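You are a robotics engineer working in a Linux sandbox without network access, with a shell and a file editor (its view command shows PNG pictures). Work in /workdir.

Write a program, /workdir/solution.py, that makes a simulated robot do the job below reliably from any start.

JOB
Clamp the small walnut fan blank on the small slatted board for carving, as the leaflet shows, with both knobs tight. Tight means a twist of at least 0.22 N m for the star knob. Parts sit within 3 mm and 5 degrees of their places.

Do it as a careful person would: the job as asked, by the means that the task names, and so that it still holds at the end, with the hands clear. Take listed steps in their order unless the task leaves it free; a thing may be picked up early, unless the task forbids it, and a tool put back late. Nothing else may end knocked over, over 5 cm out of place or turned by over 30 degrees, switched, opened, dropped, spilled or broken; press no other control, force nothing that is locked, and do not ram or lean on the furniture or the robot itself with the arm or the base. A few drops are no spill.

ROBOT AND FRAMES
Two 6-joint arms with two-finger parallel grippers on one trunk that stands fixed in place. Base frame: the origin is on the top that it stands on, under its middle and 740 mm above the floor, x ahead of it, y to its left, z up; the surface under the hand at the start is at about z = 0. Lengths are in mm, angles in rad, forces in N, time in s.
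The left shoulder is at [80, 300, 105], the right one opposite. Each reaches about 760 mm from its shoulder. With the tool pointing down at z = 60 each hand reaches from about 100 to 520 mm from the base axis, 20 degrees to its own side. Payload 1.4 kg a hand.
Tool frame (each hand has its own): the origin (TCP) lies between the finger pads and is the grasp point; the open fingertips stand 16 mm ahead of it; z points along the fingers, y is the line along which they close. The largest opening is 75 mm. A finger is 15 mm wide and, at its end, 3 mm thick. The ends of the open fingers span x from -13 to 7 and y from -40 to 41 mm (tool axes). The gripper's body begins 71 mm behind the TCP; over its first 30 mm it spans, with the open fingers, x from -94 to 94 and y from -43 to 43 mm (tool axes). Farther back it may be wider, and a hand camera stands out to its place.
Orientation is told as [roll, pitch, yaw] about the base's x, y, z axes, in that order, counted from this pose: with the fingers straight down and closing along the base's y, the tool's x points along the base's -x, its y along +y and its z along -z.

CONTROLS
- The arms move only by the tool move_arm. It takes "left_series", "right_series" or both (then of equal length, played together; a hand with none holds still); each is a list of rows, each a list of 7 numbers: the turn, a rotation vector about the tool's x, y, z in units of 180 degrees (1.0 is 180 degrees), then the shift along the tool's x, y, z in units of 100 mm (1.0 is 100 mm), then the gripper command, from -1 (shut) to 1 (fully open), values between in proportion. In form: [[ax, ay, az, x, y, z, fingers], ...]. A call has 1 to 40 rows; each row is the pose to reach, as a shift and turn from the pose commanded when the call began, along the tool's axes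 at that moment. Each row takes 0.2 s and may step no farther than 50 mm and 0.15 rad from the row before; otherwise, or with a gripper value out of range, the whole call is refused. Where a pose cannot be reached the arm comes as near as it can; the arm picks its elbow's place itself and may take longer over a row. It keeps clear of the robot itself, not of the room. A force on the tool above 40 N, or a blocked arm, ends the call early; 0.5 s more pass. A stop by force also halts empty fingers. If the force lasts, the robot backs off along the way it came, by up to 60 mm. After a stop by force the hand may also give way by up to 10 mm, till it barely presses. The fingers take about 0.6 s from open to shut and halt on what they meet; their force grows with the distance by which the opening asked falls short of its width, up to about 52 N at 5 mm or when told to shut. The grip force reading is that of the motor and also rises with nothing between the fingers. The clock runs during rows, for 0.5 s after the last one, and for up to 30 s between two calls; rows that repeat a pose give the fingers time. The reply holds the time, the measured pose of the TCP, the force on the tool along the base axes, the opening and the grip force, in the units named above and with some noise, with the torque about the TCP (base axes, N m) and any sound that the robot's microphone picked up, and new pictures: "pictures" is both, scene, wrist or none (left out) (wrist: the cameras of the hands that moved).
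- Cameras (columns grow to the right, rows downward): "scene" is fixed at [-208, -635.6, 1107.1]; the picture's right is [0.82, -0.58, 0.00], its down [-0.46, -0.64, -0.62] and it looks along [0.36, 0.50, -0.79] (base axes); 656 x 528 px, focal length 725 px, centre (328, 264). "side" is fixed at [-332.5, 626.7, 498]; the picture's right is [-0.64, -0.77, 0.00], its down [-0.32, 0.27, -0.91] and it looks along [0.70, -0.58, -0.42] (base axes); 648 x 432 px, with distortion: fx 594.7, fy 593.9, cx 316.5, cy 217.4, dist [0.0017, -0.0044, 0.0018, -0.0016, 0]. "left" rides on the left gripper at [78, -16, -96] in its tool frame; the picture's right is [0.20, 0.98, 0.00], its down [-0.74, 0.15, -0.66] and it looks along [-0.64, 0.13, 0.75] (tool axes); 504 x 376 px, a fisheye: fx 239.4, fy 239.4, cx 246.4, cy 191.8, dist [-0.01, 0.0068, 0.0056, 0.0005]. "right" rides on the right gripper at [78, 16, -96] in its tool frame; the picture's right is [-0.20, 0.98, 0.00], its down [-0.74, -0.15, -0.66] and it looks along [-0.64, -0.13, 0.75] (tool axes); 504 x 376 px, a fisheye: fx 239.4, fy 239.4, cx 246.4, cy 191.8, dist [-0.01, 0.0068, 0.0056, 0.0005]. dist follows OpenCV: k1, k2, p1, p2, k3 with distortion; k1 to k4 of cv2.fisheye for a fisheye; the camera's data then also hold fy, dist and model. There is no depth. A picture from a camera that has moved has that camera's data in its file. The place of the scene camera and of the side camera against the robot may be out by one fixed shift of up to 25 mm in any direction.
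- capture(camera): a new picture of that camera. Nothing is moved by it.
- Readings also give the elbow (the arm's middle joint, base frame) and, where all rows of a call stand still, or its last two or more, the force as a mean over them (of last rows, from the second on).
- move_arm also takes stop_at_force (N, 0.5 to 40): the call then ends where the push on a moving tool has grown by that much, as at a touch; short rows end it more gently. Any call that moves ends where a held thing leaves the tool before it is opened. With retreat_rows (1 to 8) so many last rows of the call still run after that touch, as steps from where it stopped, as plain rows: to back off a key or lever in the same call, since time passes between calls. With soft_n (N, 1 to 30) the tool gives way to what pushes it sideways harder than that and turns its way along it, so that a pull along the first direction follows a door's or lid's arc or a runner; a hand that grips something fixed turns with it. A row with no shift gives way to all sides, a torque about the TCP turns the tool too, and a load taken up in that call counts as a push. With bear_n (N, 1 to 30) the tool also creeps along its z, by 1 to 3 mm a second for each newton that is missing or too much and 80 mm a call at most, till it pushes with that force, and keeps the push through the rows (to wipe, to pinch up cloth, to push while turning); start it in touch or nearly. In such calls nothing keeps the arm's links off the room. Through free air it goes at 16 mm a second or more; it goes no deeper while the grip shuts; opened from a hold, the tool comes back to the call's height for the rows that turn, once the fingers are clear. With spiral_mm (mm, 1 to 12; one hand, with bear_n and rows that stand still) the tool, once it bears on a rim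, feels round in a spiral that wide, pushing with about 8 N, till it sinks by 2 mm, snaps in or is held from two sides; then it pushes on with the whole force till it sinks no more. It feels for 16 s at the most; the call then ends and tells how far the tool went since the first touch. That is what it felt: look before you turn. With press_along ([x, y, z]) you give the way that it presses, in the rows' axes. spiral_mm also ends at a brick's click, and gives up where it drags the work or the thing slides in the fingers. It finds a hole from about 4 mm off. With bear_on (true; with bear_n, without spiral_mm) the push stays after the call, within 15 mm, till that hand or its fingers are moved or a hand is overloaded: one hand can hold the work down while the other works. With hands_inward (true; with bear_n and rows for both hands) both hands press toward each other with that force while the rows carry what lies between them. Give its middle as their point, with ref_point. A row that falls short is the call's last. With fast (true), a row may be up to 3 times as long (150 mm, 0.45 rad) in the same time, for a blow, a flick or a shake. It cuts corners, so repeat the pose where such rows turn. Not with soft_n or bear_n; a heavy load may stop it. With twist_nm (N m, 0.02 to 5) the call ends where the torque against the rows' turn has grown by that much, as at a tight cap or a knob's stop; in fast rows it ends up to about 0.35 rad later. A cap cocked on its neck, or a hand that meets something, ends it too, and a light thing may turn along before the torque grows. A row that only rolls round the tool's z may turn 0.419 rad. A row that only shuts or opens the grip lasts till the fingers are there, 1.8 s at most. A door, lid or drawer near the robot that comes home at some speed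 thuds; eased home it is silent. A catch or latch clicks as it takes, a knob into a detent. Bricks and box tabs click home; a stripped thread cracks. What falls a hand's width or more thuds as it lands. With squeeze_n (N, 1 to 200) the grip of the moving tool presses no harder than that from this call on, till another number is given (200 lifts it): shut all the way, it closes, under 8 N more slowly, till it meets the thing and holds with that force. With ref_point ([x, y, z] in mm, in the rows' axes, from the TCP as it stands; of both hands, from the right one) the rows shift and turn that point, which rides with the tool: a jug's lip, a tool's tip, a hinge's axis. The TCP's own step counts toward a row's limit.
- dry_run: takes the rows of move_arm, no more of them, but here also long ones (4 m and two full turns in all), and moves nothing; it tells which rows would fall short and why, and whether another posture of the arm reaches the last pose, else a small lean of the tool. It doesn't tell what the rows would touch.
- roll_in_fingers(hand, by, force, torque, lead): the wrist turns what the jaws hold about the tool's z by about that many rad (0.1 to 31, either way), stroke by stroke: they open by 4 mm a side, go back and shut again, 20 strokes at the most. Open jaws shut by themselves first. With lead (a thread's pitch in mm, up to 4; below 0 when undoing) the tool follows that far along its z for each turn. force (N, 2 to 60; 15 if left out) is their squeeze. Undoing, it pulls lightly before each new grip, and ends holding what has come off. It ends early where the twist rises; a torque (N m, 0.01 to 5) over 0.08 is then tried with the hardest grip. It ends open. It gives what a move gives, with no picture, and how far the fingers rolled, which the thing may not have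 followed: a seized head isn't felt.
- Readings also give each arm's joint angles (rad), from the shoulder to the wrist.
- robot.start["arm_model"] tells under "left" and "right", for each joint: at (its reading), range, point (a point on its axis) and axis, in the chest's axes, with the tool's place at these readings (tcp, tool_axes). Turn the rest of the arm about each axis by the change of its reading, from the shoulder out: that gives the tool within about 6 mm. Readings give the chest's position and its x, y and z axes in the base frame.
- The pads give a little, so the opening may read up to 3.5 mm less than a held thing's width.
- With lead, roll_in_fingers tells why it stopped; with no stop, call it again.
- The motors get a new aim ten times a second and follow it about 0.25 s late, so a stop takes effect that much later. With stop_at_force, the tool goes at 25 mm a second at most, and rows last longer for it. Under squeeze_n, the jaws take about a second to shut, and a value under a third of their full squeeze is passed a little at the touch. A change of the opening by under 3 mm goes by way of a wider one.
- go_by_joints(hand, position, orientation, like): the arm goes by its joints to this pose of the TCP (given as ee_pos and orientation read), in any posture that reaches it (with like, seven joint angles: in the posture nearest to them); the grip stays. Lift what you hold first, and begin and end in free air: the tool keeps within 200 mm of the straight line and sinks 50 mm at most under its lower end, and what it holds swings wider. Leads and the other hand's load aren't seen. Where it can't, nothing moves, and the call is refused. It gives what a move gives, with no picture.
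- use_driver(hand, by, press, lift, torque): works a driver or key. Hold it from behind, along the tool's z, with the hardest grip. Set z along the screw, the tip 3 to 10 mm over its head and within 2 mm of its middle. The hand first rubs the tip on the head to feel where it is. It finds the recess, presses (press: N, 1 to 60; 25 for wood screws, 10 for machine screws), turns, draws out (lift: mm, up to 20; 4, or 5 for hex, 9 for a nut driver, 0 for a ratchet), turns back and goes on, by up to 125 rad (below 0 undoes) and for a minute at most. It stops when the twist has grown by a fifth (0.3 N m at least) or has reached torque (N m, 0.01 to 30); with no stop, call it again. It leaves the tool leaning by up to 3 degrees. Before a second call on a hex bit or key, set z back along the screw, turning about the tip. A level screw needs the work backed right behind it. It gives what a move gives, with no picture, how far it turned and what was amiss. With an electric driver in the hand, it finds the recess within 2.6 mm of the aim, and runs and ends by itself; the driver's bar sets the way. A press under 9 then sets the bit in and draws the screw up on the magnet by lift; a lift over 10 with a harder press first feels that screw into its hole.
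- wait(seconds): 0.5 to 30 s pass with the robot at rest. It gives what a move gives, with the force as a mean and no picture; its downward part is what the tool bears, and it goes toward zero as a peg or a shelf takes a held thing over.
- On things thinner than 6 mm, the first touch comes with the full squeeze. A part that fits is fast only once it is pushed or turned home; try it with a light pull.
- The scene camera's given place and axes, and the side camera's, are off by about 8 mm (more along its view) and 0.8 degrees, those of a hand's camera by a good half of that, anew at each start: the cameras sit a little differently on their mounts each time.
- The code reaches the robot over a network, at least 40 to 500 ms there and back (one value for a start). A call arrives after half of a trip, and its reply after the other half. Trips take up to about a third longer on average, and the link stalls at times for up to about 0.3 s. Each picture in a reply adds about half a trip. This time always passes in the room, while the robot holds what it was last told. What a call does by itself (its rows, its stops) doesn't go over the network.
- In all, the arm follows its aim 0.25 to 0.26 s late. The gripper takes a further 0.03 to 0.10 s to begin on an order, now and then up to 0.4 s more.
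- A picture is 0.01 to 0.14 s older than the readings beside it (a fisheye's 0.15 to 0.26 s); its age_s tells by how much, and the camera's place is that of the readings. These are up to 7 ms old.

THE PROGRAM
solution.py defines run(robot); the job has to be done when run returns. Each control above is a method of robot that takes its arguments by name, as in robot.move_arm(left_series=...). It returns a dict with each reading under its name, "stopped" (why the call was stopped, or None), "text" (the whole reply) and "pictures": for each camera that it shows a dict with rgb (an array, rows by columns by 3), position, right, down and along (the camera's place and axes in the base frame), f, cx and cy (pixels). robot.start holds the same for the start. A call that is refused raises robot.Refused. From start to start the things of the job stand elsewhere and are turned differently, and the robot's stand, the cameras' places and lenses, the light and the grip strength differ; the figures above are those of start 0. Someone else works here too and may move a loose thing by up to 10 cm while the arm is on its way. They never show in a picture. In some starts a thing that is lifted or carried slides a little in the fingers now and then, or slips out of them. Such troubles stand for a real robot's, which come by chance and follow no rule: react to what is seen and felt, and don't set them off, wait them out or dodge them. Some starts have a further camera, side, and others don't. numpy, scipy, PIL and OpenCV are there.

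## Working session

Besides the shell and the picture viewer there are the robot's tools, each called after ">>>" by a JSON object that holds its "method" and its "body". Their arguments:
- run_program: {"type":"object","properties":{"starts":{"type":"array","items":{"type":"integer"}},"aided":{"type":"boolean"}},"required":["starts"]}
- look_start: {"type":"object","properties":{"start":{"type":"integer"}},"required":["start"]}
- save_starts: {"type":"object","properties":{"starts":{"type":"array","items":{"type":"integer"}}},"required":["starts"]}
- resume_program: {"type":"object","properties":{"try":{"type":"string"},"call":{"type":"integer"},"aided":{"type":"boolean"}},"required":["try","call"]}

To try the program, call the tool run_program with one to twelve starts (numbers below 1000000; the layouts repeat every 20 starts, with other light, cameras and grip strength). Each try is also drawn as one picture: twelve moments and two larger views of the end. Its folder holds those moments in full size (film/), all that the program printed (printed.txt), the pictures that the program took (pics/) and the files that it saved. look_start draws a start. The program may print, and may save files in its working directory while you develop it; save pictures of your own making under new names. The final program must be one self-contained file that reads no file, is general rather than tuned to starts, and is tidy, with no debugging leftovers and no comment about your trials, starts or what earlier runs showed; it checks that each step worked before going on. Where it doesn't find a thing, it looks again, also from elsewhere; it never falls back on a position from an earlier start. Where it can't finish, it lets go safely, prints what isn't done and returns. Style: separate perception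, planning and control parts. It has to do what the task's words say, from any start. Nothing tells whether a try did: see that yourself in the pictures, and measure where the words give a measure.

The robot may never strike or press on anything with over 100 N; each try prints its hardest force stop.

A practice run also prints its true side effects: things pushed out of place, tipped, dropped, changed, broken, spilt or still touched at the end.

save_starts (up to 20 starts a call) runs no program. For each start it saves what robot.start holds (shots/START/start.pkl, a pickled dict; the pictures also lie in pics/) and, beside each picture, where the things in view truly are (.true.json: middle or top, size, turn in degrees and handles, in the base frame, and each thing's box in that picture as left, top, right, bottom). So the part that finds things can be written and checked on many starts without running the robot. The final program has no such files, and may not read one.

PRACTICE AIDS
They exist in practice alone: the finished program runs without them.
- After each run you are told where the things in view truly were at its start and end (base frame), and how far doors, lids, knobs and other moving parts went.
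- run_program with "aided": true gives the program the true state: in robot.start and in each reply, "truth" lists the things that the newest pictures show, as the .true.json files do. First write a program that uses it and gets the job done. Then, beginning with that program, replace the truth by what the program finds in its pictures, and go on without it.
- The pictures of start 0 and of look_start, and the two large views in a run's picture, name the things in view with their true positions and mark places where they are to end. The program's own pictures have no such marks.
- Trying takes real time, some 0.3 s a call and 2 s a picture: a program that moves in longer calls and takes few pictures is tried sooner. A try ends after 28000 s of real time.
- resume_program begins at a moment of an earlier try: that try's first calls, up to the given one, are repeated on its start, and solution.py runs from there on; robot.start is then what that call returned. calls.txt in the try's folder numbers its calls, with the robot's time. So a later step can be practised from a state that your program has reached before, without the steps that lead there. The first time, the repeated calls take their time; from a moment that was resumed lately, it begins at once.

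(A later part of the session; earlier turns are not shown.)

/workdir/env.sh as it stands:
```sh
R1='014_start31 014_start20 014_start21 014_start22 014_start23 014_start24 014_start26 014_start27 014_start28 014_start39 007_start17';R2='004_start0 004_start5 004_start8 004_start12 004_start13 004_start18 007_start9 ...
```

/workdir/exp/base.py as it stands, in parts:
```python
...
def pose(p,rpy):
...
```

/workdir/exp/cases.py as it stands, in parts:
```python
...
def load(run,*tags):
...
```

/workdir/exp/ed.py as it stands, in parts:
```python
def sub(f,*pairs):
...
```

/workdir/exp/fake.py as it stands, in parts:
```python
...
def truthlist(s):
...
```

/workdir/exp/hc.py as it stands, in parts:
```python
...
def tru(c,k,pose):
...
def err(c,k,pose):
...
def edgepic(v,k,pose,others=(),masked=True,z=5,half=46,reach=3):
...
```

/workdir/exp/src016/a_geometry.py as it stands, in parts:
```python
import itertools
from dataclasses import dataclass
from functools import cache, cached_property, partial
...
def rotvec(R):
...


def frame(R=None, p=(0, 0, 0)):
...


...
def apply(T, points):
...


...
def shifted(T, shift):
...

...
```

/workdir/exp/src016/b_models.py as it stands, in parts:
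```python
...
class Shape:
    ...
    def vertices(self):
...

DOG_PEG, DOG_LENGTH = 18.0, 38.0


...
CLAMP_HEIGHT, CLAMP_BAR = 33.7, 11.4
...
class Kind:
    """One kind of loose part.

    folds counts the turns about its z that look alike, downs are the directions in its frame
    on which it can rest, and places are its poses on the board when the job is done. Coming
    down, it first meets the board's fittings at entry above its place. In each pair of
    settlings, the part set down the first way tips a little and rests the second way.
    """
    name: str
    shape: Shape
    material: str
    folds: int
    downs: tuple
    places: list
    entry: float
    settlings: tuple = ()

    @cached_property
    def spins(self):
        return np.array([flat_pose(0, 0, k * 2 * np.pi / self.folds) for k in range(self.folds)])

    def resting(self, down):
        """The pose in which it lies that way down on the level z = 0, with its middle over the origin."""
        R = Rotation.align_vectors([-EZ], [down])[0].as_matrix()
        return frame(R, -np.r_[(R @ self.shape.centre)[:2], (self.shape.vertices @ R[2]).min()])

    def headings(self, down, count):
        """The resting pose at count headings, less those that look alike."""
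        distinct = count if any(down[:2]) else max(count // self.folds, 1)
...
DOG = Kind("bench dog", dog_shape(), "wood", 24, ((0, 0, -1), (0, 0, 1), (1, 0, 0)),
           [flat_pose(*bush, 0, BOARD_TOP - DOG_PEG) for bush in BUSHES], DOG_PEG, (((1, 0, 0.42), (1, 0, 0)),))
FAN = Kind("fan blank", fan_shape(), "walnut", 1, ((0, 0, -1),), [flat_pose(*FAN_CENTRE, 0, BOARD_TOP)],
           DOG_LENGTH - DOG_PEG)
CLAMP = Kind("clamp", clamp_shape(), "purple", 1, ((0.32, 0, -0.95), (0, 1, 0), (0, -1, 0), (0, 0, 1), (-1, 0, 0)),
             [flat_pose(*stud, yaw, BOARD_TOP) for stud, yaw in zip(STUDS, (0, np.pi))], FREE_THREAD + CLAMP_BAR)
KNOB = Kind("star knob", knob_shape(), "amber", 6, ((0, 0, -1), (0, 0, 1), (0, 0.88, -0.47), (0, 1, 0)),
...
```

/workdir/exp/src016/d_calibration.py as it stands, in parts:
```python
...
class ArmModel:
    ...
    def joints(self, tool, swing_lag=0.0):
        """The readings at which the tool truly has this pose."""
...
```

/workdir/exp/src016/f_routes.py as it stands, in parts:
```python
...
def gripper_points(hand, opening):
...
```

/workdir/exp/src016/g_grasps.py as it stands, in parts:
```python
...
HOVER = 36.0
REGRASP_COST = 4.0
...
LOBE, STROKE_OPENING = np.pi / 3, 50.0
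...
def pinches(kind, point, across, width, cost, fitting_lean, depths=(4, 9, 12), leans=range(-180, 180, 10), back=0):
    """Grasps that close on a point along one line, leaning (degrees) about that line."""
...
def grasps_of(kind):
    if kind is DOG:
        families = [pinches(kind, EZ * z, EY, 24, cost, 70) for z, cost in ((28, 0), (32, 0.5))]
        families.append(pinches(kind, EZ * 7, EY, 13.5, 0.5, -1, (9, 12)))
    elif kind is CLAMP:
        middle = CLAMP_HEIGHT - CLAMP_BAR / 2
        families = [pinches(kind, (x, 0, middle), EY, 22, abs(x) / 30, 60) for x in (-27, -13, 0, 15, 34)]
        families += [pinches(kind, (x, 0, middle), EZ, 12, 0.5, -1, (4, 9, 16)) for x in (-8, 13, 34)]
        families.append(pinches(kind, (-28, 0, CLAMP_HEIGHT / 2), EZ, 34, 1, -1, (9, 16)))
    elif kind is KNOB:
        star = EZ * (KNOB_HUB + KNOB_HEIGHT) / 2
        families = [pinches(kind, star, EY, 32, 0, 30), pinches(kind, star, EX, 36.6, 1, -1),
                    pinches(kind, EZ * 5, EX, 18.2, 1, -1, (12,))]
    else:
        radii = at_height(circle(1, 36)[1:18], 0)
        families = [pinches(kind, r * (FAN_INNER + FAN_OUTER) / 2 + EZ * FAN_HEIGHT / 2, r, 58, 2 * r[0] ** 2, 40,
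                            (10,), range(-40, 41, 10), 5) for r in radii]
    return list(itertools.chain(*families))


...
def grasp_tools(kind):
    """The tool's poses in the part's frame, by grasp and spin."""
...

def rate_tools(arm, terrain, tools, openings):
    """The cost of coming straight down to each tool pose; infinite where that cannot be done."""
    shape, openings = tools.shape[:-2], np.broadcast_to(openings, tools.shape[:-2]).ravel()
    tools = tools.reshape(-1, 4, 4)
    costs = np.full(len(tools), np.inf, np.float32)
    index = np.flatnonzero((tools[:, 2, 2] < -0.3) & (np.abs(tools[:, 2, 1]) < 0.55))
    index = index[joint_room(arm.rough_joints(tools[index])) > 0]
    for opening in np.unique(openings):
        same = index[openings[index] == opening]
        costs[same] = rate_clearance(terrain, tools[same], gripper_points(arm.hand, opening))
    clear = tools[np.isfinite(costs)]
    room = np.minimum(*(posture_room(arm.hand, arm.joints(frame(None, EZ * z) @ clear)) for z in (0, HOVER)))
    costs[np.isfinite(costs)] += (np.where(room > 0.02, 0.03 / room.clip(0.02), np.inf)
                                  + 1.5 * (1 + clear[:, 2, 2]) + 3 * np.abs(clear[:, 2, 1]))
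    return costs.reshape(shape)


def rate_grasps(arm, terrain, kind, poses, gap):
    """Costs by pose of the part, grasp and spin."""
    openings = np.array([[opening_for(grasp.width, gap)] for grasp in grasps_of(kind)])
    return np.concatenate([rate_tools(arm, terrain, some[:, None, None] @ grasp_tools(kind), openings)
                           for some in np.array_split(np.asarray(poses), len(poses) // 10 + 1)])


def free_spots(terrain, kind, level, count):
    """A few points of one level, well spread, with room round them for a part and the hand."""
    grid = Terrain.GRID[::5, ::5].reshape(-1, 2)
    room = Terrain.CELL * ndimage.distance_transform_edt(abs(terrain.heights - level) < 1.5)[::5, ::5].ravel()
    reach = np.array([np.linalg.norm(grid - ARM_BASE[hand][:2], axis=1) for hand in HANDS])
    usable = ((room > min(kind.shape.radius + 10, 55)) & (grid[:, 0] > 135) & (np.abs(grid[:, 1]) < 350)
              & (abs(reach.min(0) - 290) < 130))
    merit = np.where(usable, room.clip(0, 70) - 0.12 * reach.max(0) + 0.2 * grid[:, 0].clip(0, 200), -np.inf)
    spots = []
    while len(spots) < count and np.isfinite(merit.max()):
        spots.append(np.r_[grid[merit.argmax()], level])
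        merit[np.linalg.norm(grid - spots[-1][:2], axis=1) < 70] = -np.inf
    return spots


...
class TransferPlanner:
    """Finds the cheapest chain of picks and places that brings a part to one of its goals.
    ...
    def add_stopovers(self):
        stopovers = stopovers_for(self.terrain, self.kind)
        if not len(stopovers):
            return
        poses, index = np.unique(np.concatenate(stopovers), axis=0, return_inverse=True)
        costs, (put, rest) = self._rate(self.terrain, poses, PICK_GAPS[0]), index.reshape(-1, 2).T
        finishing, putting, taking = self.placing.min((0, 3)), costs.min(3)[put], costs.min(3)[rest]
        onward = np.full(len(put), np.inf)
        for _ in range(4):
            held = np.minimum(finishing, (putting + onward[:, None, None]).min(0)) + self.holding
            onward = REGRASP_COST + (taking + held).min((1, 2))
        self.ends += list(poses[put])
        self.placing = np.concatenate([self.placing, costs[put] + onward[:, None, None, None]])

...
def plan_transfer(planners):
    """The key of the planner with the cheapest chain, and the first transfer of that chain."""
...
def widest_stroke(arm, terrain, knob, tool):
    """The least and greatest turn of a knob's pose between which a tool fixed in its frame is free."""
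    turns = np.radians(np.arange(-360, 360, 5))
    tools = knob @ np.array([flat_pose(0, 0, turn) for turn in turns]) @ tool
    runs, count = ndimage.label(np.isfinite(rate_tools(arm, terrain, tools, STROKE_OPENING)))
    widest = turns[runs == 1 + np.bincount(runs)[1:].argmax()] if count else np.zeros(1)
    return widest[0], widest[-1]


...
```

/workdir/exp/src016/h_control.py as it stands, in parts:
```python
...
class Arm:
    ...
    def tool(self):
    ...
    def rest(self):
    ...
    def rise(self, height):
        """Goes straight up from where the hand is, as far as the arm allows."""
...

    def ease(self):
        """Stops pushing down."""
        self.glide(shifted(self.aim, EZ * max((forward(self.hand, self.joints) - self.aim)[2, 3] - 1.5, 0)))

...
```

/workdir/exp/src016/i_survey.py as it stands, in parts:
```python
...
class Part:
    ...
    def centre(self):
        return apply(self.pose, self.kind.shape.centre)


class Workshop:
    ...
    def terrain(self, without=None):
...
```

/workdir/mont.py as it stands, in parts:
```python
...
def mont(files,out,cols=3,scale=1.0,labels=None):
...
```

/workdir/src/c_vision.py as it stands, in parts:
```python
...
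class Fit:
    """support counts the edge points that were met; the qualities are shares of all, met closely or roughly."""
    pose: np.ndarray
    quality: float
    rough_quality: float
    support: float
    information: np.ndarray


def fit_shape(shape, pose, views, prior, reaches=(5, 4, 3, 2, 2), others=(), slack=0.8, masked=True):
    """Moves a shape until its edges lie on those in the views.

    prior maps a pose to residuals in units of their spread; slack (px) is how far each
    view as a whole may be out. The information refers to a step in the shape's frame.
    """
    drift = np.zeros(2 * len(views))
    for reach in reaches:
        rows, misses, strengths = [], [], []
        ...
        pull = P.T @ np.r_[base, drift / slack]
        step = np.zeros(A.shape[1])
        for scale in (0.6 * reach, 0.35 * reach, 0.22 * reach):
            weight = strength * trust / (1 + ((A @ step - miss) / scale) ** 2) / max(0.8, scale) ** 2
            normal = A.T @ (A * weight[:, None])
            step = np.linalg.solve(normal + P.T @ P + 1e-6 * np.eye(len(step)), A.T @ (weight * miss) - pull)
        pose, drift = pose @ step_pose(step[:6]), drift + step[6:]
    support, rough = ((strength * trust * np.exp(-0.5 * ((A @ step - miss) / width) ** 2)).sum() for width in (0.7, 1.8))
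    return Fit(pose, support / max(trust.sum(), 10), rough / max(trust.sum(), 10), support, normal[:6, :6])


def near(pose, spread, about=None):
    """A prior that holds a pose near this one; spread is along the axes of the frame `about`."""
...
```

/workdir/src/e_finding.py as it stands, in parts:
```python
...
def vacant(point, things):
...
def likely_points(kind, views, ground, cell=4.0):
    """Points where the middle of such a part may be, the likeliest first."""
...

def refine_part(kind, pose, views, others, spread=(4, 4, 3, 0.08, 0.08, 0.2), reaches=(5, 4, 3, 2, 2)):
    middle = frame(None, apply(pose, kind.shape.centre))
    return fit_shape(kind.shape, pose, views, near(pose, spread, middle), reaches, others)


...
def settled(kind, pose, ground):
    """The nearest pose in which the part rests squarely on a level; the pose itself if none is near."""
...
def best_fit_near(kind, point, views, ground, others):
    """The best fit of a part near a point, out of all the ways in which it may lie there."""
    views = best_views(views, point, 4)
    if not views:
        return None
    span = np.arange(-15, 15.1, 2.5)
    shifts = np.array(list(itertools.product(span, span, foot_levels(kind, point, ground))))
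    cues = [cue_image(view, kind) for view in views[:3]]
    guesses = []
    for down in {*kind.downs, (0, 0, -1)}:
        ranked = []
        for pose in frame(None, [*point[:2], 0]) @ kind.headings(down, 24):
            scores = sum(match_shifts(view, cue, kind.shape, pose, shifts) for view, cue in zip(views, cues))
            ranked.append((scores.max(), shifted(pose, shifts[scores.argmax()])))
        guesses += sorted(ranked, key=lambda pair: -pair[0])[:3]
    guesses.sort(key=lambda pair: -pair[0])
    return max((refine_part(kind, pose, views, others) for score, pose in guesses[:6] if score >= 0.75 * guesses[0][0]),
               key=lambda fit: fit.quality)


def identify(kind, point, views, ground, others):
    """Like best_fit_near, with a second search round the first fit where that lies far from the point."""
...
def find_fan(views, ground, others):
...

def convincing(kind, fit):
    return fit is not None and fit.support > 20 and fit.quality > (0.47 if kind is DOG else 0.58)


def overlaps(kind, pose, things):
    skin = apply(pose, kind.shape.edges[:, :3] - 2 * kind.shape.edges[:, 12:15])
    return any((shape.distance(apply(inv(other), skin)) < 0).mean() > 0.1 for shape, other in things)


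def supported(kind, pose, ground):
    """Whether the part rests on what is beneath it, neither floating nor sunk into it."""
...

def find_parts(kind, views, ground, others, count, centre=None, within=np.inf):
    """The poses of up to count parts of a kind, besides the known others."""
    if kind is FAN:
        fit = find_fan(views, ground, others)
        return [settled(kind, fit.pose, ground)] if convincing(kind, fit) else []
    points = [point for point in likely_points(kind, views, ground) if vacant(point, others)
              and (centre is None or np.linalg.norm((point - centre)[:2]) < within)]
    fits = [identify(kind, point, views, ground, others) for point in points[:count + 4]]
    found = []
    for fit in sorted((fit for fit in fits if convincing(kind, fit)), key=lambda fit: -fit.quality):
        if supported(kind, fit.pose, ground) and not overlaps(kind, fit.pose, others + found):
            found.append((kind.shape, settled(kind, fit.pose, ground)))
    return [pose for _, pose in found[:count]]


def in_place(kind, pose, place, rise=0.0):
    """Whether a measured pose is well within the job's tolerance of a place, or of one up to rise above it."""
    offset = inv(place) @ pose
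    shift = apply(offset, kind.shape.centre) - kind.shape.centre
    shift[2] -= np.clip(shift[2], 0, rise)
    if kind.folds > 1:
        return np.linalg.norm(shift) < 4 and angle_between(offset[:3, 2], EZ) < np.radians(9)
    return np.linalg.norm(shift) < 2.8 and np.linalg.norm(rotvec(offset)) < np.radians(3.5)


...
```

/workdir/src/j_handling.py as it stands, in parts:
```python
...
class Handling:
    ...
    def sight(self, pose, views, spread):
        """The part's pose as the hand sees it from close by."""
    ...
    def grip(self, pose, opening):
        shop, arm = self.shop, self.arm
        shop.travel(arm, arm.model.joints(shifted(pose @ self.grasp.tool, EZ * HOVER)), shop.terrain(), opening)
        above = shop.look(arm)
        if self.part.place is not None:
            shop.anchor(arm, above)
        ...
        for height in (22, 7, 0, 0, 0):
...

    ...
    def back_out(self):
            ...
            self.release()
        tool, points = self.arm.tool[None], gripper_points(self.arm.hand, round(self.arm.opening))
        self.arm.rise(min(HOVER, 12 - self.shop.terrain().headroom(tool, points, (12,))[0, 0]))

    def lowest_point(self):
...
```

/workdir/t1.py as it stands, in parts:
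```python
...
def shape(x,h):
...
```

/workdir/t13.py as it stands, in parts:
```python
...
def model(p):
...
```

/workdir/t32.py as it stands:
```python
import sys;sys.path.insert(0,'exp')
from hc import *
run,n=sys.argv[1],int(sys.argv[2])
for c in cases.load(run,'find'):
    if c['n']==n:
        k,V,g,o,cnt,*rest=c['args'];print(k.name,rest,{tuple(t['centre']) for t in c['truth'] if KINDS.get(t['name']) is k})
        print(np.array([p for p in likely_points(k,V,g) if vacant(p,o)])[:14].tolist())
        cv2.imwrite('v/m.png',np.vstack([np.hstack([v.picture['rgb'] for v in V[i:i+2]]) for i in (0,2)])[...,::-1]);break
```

```bash
cd /workdir && . ./env.sh && grep -E "^(527|851|964|1023|1056|494) .*ident" runs/016_start40/dbg.txt | cut -c1-100;  grep -E "^(359|389) .*ident" runs/016_start43/dbg.txt | cut -c1-100; python3 t32.py 016_start40 964
```

```text
494 t863    ident clamp q0.67/185 [399.8 -307.7 20.0] T81 y156
527 t929    ident clamp q0.50/20 [330.6 -77.3 43.0] T1 y85
527 t929    ident clamp q0.42/63 [340.5 -80.3 54.5] T91 y88
527 t929    ident clamp q0.40/106 [196.2 -139.1 42.0] T89 y79
851 t1502    ident clamp q0.52/14 [330.3 -77.7 43.8] T1 y91
851 t1502    ident clamp q0.41/53 [341.6 -77.8 54.4] T92 y88
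851 t1502    ident clamp q0.36/106 [190.3 -141.3 41.2] T89 y135
964 t1699    ident clamp q0.69/19 [328.7 -77.9 44.6] T0 y89
964 t1699    ident clamp q0.46/6 [338.2 -76.2 35.8] T18 y74
964 t1699    ident clamp q0.42/109 [199.9 -138.2 41.0] T90 y169
1023 t1783    ident clamp q0.52/5 [325.8 -72.9 43.5] T0 y-88
1023 t1783    ident clamp q0.63/88 [196.4 -138.4 38.3] T90 y-174
1056 t1849    ident clamp q0.59/10 [335.1 -76.2 35.3] T15 y79
1056 t1849    ident clamp q0.39/53 [340.6 -75.9 55.2] T93 y90
1056 t1849    ident clamp q0.64/210 [190.4 -140.6 41.0] T90 y152
359 t714    ident clamp q0.62/8 [329.8 -180.6 42.5] T1 y90
359 t714    ident clamp q0.78/23 [328.4 -178.4 44.7] T3 y93
359 t714    ident clamp q0.64/180 [190.8 -141.5 12.8] T98 y119
389 t784    ident clamp q0.88/10 [330.7 -181.8 42.7] T0 y91
389 t784    ident clamp q0.59/173 [191.0 -75.6 41.4] T89 y-47
clamp [array([ 189.93, -139.89,   40.45]), 200] {(191.0, -140.0, 41.0), (200.0, -139.0, 41.0), (190.0, -140.0, 41.0), (328.0, -77.0, 44.0)}
[[336.0, -92.0, 44.0], [360.0, -76.0, 16.0], [196.0, -136.0, 16.0]]
```

View /workdir/v/m.png

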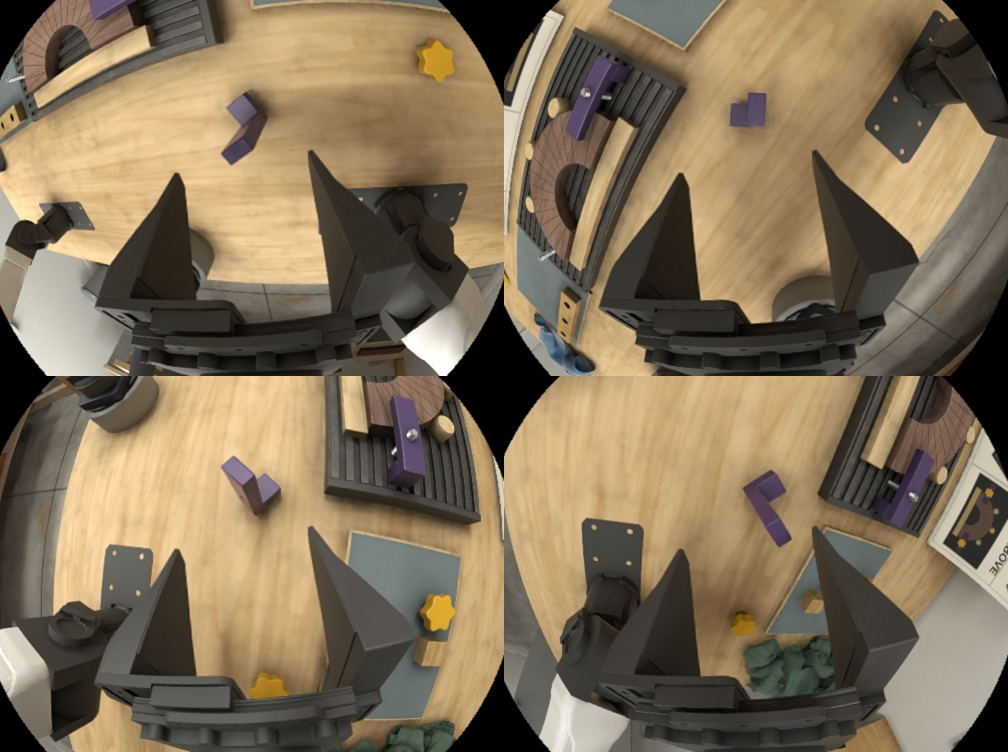

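```bash
cd /workdir && . ./env.sh && cat > t34.py <<'EOF'
import sys;sys.path.insert(0,'exp')
from hc import *
ims=[]
for run,ns in (('016_start40',(851,964)),('016_start43',(359,))):
  for c in cases.load(run,'find'):
    if c['n'] in ns:
        k,V,g,o,cnt,p,_=c['args'];f=identify(k,p,V,g,o);print(c['n'],round(f.quality,2),apply(f.pose,k.shape.centre))
        for v in V:
            ims.append(edgepic(v,k,f.pose,z=3,half=44))
            e=refine_part(k,settled(k,f.pose,g),[v],o,(6,6,6,.03,.03,.1),(10,8,5,4,3,2,2));print('   ',v.joints,round(e.quality,2),apply(e.pose,k.shape.centre),np.degrees(rotvec(e.pose@inv(f.pose))))
mont(ims,'v/m.png',4)
EOF
python3 t34.py
```

```text
851 0.37 [ 191.25 -141.38   42.23]
    [ 1.17 -0.68  2.33  1.26  0.07 -1.95] 0.48 [ 189.79 -137.2    35.64] [ 1.46  0.09 -1.96]
    [ 1.5   0.12  1.91  1.45  0.34 -0.78] 0.89 [ 191.41 -141.88   40.23] [-0.23  0.21 -0.18]
    [-0.26 -0.09  2.34  1.34 -0.63  0.92] 0.22 [ 187.41 -140.14   39.76] [-0.01  1.25  2.09]
    [ 0.78 -0.64  2.3   1.26  0.04  1.84] 0.21 [ 191.63 -147.83   45.39] [ 0.22  0.7  -2.94]
964 0.42 [ 200.05 -138.36   40.91]
    [ 1.17 -0.67  2.33  1.25  0.07 -1.96] 0.21 [ 195.64 -132.48   43.5 ] [ 0.29  1.06 -1.82]
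    [ 1.51  0.12  1.9   1.45  0.34 -0.77] 0.75 [ 190.53 -140.59   40.65] [ -0.52  -2.02 -13.96]
    [-0.25 -0.09  2.35  1.33 -0.64  0.93] 0.5 [ 197.51 -135.9    36.71] [1.37 1.59 1.76]
    [ 0.78 -0.63  2.3   1.25  0.04  1.84] 0.9 [ 200.53 -138.73   41.37] [-0.15 -0.2  -0.15]
359 0.57 [ 190.58 -141.6    12.57]
    [ 0.46 -0.63  2.35  1.25 -0.43 -1.81] 0.59 [ 189.62 -137.39    8.86] [ 0.12  1.67 -0.27]
    [ 1.68 -0.39  2.35  1.3   0.5  -1.42] 0.85 [ 191.2  -141.18   14.08] [ 0.99 -1.98 -0.09]
    [-0.22 -0.05  2.33  1.34 -0.62  0.98] 0.74 [ 186.41 -137.08    3.87] [-1.01  1.13 -0.17]
    [ 0.93 -0.03  1.87  1.46  0.23  1.23] 0.74 [ 192.81 -144.7     8.23] [ 0.65 -0.67  0.01]
```

View /workdir/v/m.png

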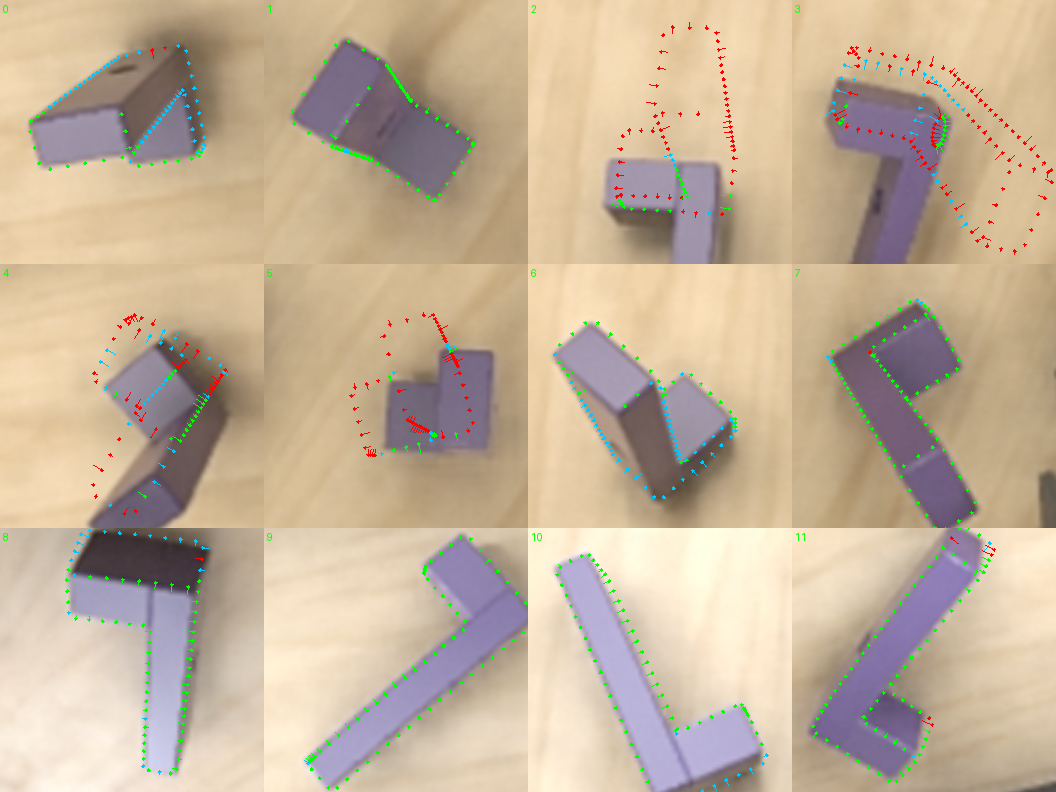

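```bash
cd /workdir && . ./env.sh && PYTHONPATH=exp python3 - <<'EOF'
from ed import sub
sub('g_grasps.py',
'''        families += [pinches(kind, (x, 0, middle), EZ, 12, 0.5, -1, (4, 9, 16)) for x in (-8, 13, 34)]
''','''        families += [pinches(kind, (x, 0, middle - 4), EY, 22, 1.5, -1, (9, 12)) for x in (-24, 0, 25)]
        families += [pinches(kind, (x, y, middle), EZ, 12, 0.5 + abs(y) / 5, -1, (4, 9, 16) if y == 0 else (9,))
                     for x in (-8, 13, 34) for y in (-5, 0, 5)]
''',
'''def rate_tools(arm, terrain, tools, openings):
    """The cost of coming straight down to each tool pose; infinite where that cannot be done."""
    shape, openings = tools.shape[:-2], np.broadcast_to(openings, tools.shape[:-2]).ravel()
    tools = tools.reshape(-1, 4, 4)
''','''def hovering(kind, poses, tools):
    """Tool poses above those that grasp a part, with the fingertips clear of its top."""
    tops = (poses[..., 2, :3] @ kind.shape.vertices.T).max(-1) + poses[..., 2, 3]
    above = np.array(tools)
    above[..., 2, 3] = np.maximum(tools[..., 2, 3] + HOVER, tops + 26)
    return above


def rate_tools(arm, terrain, tools, hovers, openings):
    """The cost of coming straight down to each tool pose; infinite where that cannot be done."""
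    shape, openings = tools.shape[:-2], np.broadcast_to(openings, tools.shape[:-2]).ravel()
    tools, hovers = tools.reshape(-1, 4, 4), hovers.reshape(-1, 4, 4)
''',
'''arm.joints(frame(None, EZ * z) @ clear)) for z in (0, HOVER)))''','''arm.joints(poses[np.isfinite(costs)])) for poses in (tools, hovers)))''',
('''    return np.concatenate([rate_tools(arm, terrain, some''','def free_spots'),'''    costs = []
    for some in np.array_split(np.asarray(poses)[:, None, None], len(poses) // 10 + 1):
        tools = some @ grasp_tools(kind)
        costs.append(rate_tools(arm, terrain, tools, hovering(kind, some, tools), openings))
    return np.concatenate(costs)


''',
'''np.isfinite(rate_tools(arm, terrain, tools, STROKE_OPENING))''','''np.isfinite(rate_tools(arm, terrain, tools, hovering(KNOB, knob, tools), STROKE_OPENING))''',
'''        onward = np.full(len(put), np.inf)
''','''        onward, wobbliness = np.full(len(put), np.inf), (poses[rest, 2] @ [*self.kind.shape.centre, 1] - 28).clip(0) / 5
''','onward = REGRASP_COST + (taking + held)','onward = REGRASP_COST + wobbliness + (taking + held)')
sub('j_handling.py','arm.model.joints(shifted(pose @ self.grasp.tool, EZ * HOVER))','arm.model.joints(hovering(self.kind, pose, pose @ self.grasp.tool))',
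'''        tool, points = self.arm.tool[None], gripper_points(self.arm.hand, round(self.arm.opening))
        self.arm.rise(min(HOVER, 12 - self.shop.terrain().headroom(tool, points, (12,))[0, 0]))
''','''        self.arm.rise_clear(self.shop.terrain())
''')
sub('h_control.py','''    def ease(self):''','''    def rise_clear(self, terrain):
        """Goes up until the hand is above all that is near it."""
        headroom = terrain.headroom(self.tool[None], gripper_points(self.hand, round(self.opening)), (12,))[0, 0]
        self.rise(min(12 - headroom, 70))

    def ease(self):''')
EOF
python3 build.py dev; cat > t35.py <<'EOF'
"follow the planner's chain from plan cases"
import sys;sys.path.insert(0,'exp')
from hc import *
def d(k,p):return '%s down%s y%d'%(apply(p,k.shape.centre).round(),(-p[2,:3]).round(1),np.degrees(np.arctan2(p[1,2],p[0,2])))
for spec in sys.argv[1:]:
  run,n=spec.split(',')
  for c in cases.load(run,'plan'):
    if c['n']==int(n):
        arms,g,k,p,goals,sh=c['args'];print(spec,len(grasps_of(k)),d(k,p))
        for i in range(5):
            t0=time.time();_,t=plan_transfer({0:TransferPlanner(arms,g,k,p,goals)})
            print('  ',t.hand,'%.1f'%t.cost,t.grasp.tool[:3,3].round(),t.grasp.width,t.opening,'lean',[int(np.degrees(np.arccos(-(q@t.grasp.tool)[2,2]))) for q in (t.start,t.end)],d(k,t.end),t.goal,'%.0fs'%(time.time()-t0),flush=True);p=t.end
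            if t.goal is not None:break
EOF
python3 t35.py 016_start43,422 016_start43,327 > v/a.txt & python3 t35.py 016_start40,472 016_start40,779; wait; cat v/a.txt
```

```text
built ok
016_start40,472 2362 [ 401. -306.   19.] down[-0.  1.  0.] y-114
   right 21.9 [ -1. -11.  28.] 12 34.0 lean [49, 40] [ 190. -140.   41.] down[-1. -0. -0.] y-150 None 10s
   right 11.7 [ 4.  0. 28.] 22 44.0 lean [0, 0] [ 200. -210.   41.] down[-1. -0. -0.] y120 None 9s
   right 4.5 [-6.  0. 34.] 22 44.0 lean [39, 50] [327. 139.  44.] down[-0. -0. -1.] y0 0 0s
016_start40,779 2362 [168. -99.  11.] down[-0.  1. -0.] y-139
016_start43,422 2362 [161. -94.  17.] down[0. 0. 1.] y141
   left 21.3 [-0.  0. 15.] 22 44.0 lean [0, 0] [380. 180.  26.] down[ 0. -0.  1.] y-90 None 10s
   left 14.5 [30.  0. 16.] 22 44.0 lean [30, 60] [ 190. -140.   41.] down[-1. -0. -0.] y-90 None 9s
   right 4.7 [-6.  0. 34.] 22 44.0 lean [39, 50] [327.  38.  44.] down[-0. -0. -1.] y0 0 0s
016_start43,327 2362 [ 458. -359.   11.] down[ 0.  1. -0.] y17
   right 26.1 [-8. -9. 28.] 12 34.0 lean [0, 0] [ 190. -140.   11.] down[-0.  1. -0.] y-150 None 11s
   right 20.4 [18. -8. 28.] 12 34.0 lean [29, 60] [190.   0.  41.] down[-1. -0. -0.] y180 None 10s
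   right 11.3 [ 4.  0. 28.] 22 44.0 lean [0, 0] [ 190. -140.   41.] down[-1. -0. -0.] y149 None 9s
   right 4.3 [-6.  0. 34.] 22 44.0 lean [39, 50] [327.  38.  44.] down[-0. -0. -1.] y0 0 0s/workdir/t35.py:12: RuntimeWarning: invalid value encountered in arccos
  print('  ',t.hand,'%.1f'%t.cost,t.grasp.tool[:3,3].round(),t.grasp.width,t.opening,'lean',[int(np.degrees(np.arccos(-(q@t.grasp.tool)[2,2]))) for q in (t.start,t.end)],d(k,t.end),t.goal,'%.0fs'%(time.time()-t0),flush=True);p=t.end
Traceback (most recent call last):
  File "/workdir/t35.py", line 12, in <module>
    print('  ',t.hand,'%.1f'%t.cost,t.grasp.tool[:3,3].round(),t.grasp.width,t.opening,'lean',[int(np.degrees(np.arccos(-(q@t.grasp.tool)[2,2]))) for q in (t.start,t.end)],d(k,t.end),t.goal,'%.0fs'%(time.time()-t0),flush=True);p=t.end
                                                                                               ~~~^^^^^^^^^^^^^^^^^^^^^^^^^^^^^^^^^^^^^^^^^^^^^^^
ValueError: cannot convert float NaN to integer
```

```bash
cd /workdir && . ./env.sh && grep -n "quality\|support\|Fit(" src/d_calibration.py; PYTHONPATH=exp python3 - <<'EOF'
from ed import sub
sub('c_vision.py',('''    """support counts the edge points''','def fit_shape'),'''    """Of the count of edge points in sight, support were met closely and rough_support roughly."""
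    pose: np.ndarray
    count: float
    support: float
    rough_support: float
    information: np.ndarray

    @property
    def quality(self):
        return self.support / max(self.count, 10)

    @property
    def rough_quality(self):
        return self.rough_support / max(self.count, 10)

    @property
    def evidence(self):
        """The quality, discounted where little of the shape is in sight."""
        return self.support / (self.count + 100)


''','return Fit(pose, support / max(trust.sum(), 10), rough / max(trust.sum(), 10), support, normal[:6, :6])','return Fit(pose, trust.sum(), support, rough, normal[:6, :6])')
sub('e_finding.py',
'''def refine_part(kind, pose, views, others, spread=(4, 4, 3, 0.08, 0.08, 0.2), reaches=(5, 4, 3, 2, 2)):
    middle = frame(None, apply(pose, kind.shape.centre))
    return fit_shape(kind.shape, pose, views, near(pose, spread, middle), reaches, others)
''','''def refine_part(kind, pose, views, others, spread=(4, 4, 3, 0.08, 0.08, 0.2), reaches=(5, 4, 3, 2, 2)):
    return fit_shape(kind.shape, pose, views, near(pose, spread, frame(None, kind.middle(pose))), reaches, others, SLACK)
''','def refine_part(','SLACK=0.8\ndef refine_part(',
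'for down in {*kind.downs, (0, 0, -1)}:','for down in (*kind.downs, *kind.leanings):',
('def convincing(','def overlaps'),'''def convincing(kind, fit):
    return fit.evidence > (0.37 if kind is DOG else 0.42)


''',
('def find_parts(','def in_place'),'''def find_parts(kind, views, ground, others, count, centre=None):
    """Fits that may show some of count parts of a kind, besides the known others; the best come first."""
    if kind is FAN:
        fits = [find_fan(views, ground, others)]
    else:
        points = [point for point in likely_points(kind, views, ground) if vacant(point, others)
                  and (centre is None or np.linalg.norm((point - centre)[:2]) < 180)][:count + 4]
        if centre is not None and all(np.linalg.norm((point - centre)[:2]) > 12 for point in points):
            points.append(centre)
        fits = [identify(kind, point, views, ground, others) for point in points]
    found, taken = [], list(others)
    for fit in sorted((fit for fit in fits if fit and fit.quality > 0.42), key=lambda fit: -fit.evidence):
        if supported(kind, fit.pose, ground) and not overlaps(kind, fit.pose, taken):
            found.append(replace(fit, pose=settled(kind, fit.pose, ground)))
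            taken.append((kind.shape, fit.pose))
    return found


''')
sub('a_geometry.py','import dataclass','import dataclass, replace')
sub('b_models.py','''    settlings: tuple = ()
''','''    settlings: tuple = ()
    leanings: tuple = ()

    def middle(self, pose):
        return apply(pose, self.shape.centre)
''','''tips a little and rests the second way.
''','''tips a little and rests the second way.
    leanings are further downs in which other things may prop it up.
''','DOG_PEG, (((1, 0, 0.42), (1, 0, 0)),))','DOG_PEG,\n           (((1, 0, 0.42), (1, 0, 0)),), ((1, 0, -1), (1, 0, 0.42)))',
'FREE_THREAD + CLAMP_BAR)','FREE_THREAD + CLAMP_BAR,\n             leanings=((0, 0, -1), (0.5, 0, -0.87)))')
import re,glob
for f in glob.glob('src/[e-k]*.py'):
    s=open(f).read();t=re.sub(r'apply\(([\w.]+), kind\.shape\.centre\)',r'kind.middle(\1)',s).replace('apply(self.pose, self.kind.shape.centre)','self.kind.middle(self.pose)')
    open(f,'w').write(t)
EOF
python3 build.py dev; cat > t36.py <<'EOF'
"re-run find cases; prints evidence*100/error"
import sys;sys.path.insert(0,'exp')
from hc import *
import e_finding as EF
exec(sys.argv[1],vars(EF))
for r in sys.argv[2:]:
  out=[]
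  for c in cases.load(r,'find'):
    k,V,g,o,cnt,*rest=c['args']
    if r=='016_start43' and c['n']>430 or r=='016_start40' and 527<=c['n']<=720:continue
    if c['n']<90:c['truth']=truthlist(int(r.split('start')[1])%20)
    F=find_parts(k,V,g,o,cnt,*rest[:1])
    def d(f):
        t=tru(c,k,f.pose);e=np.linalg.norm(k.middle(f.pose)-t['centre']) if t else 99
        return '%d'%(100*f.evidence)+('x' if e>25 else '/%.0f'%e+('T%d'%a if (a:=abs(err(c,k,f.pose)[3]))>3 else ''))
    out.append('%s%d:'%(k.name.split()[-1][0],c['n'])+','.join(map(d,F[:cnt+1])))
  print(r[9:],*out,flush=True)
EOF
R="016_start40 016_start41 016_start43 016_start44 016_start47 016_start48"; time (python3 t36.py SLACK=.8 $R > v/a.txt 2>&1 & python3 t36.py SLACK=2.5 $R; wait); cat v/a.txt
```

```text
106:    support: float
111:    if fit.support < 25 or fit.quality < 0.53:
114:    return Sighting(view, inv(view.pose) @ fit.pose, to_board.T @ fit.information @ to_board, fit.support)
139:                   for x, y in itertools.product((-6, 0, 6), repeat=2)), key=lambda fit: fit.support)
built ok
40 b84:69/2 c84:60/1,57/2 k84:65/1,63/6,20x d84:48/2,48/2,47/1,35x d144:47/2,13x d231:28x,20x d248:17/14T90,16x d265:34x,19x d279:30x,25x d299:61/1 d330:45/2,23x c494:51/2T8 c779:40/1 c814:61/2 c851: c910: c932:54/1 c964:32/1 c1023:25/23 c1056:49/1
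41 b83:53/2 c83:60/1,58/2 k83:63/2,44/1 d83:50/2,47/2,47/2,33x k281:60/1,51/4 k313:45/2 k346:65/2,59/1 k556: k570: k584:32x k598: k611:66/1
43 b83:66/2 c83:64/2,63/3 k83:64/2,57/6 d83:50/1,49/3,46/1,33x d101:37/1,16x d185:42/1,17x b302:54/2 c359:45/1T7 c389:44/1 c422:50/2
44 b82:65/2 c82:64/2,62/2 k82:63/4,52/4,36x d82:53/2,51/1,43/1,35x d100:50/0 d185:64/2,19x c350: c364:66/3 c396:52/1 k666:63/2
47 b82:71/2 c82:67/1,65/2 k82:63/3,62/3,36x d82:52/2,49/0,45/2,33x d188:45/1 d244:53/1
48 b83:61/1 c83:60/1,54/1 k83:60/3,58/1,26x d83:54/2,45/0,34/2,32x d184:46/1
40 b84:69/2 c84:60/0,57/2 k84:65/1,62/2,20x d84:48/2,47/2,46/1,35x d144:51/2T3 d231:25x,24x d248:15x d265:34x,19x d279:24x,18/14T90 d299:61/1 d330:48/2,19x c494:49/3T8 c779:28/4T15 c814:60/2 c851: c910: c932:54/0 c964:30/1 c1023:25/23 c1056:49/1
41 b83:54/2 c83:60/1,58/2 k83:63/1,44/1 d83:50/2,47/2,47/2,31x k281:59/1,51/3 k313:44/2 k346:65/2,57/2 k556: k570: k584: k598: k611:65/2
43 b83:66/1 c83:64/1,63/2 k83:64/2,57/3 d83:51/2,48/1,45/0,32x d101:37/1 d185:46/1,16x b302:54/1 c359:47/2T8 c389:44/1 c422:49/1
44 b82:65/2 c82:64/2,62/2 k82:63/3,52/4,35x d82:52/2,49/1,44/1,34x d100:49/0 d185:64/2,19x c350: c364:65/2 c396:51/1 k666:61/1
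47 b82:70/2 c82:67/1,65/1 k82:62/1,61/1 d82:51/1,48/0,45/1,24x d188:45/1 d244:52/1
48 b83:61/1 c83:59/1,54/1 k83:59/2,57/1,27x d83:55/1,44/1,35/1 d184:46/1
real	5m23.928s
user	10m22.514s
sys	0m1.859s
```

```bash
cd /workdir && . ./env.sh && sed -i '/^SLACK=0.8$/d; s/reaches, others, SLACK)/reaches, others)/' src/e_finding.py && cat > t34.py <<'EOF'
import sys;sys.path.insert(0,'exp')
from hc import *
ims=[]
for run,ns in (('016_start40',(779,910)),('016_start43',(101,))):
  for c in cases.load(run,'find'):
    if c['n'] in ns:
        k,V,g,o,cnt,p,_=c['args'];t=tru(c,k,frame(None,p));f=identify(k,np.array(t['centre']),V,g,o);print(c['n'],p,round(f.quality,2),f.evidence,k.middle(f.pose),np.array(likely_points(k,V,g))[:4].tolist())
        for v in V:
            ims.append(edgepic(v,k,f.pose,z=2,half=66))
            e=refine_part(k,settled(k,f.pose,g),[v],o,(6,6,.1,.003,.003,.1),(10,8,5,4,3,2,2));print('   ',v.joints,round(e.quality,2),k.middle(e.pose))
mont(ims,'v/m.png',4)
EOF
python3 t34.py
```

```text
779 [332. -92.  44.] 0.66 0.19193294093388386 [328.26 -74.43  37.24] [[328.0, -96.0, 44.0], [328.0, -56.0, 44.0], [180.0, -120.0, 16.0], [204.0, -128.0, 44.0]]
    [ 0.57 -0.36  2.27  0.79 -0.23 -1.97] 0.58 [327.39 -72.86  34.89]
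    [ 1.14  0.21  1.8   1.19  0.47 -1.45] 0.14 [325.7  -73.76  34.89]
    [ 0.06  0.58  1.49  1.48 -0.66  0.98] 0.35 [328.7  -72.12  34.89]
    [ 0.   -0.19  2.41  0.7  -0.72  1.94] 0.68 [328.28 -72.08  34.89]
910 [332. -92.  44.] 0.69 0.19534621575662592 [327.79 -74.01  36.89] [[328.0, -96.0, 44.0], [328.0, -56.0, 44.0], [192.0, -156.0, 16.0], [540.0, -92.0, 44.0]]
    [ 0.57 -0.36  2.27  0.79 -0.23 -1.97] 0.59 [327.51 -73.06  34.89]
    [ 1.13  0.2   1.8   1.19  0.47 -1.45] 0.09 [325.76 -73.89  34.89]
    [ 0.06  0.58  1.51  1.46 -0.66  0.98] 0.36 [327.68 -71.94  34.89]
    [ 0.   -0.19  2.41  0.7  -0.72  1.93] 0.69 [328.33 -72.22  34.89]
101 [207.22  16.8   19.  ] 0.54 0.38559794343926457 [211.16 -64.22  11.35] [[208.0, -56.0, 16.0], [272.0, 228.0, 44.0], [252.0, 184.0, 44.0], [228.0, 224.0, 44.0]]
    [-1.27 -0.78  2.62  0.59 -0.31 -1.93] 0.52 [211.24 -64.24  12.  ]
    [-0.62  0.4   1.55  1.4   0.45 -1.07] 0.54 [210.64 -63.76  12.  ]
    [-0.51 -0.34  2.4   0.65  0.64 -0.64] 0.45 [210.38 -58.7   12.  ]
    [-1.32 -0.18  2.03  1.05 -0.11  1.85] 0.62 [212.8  -64.74  12.  ]
```

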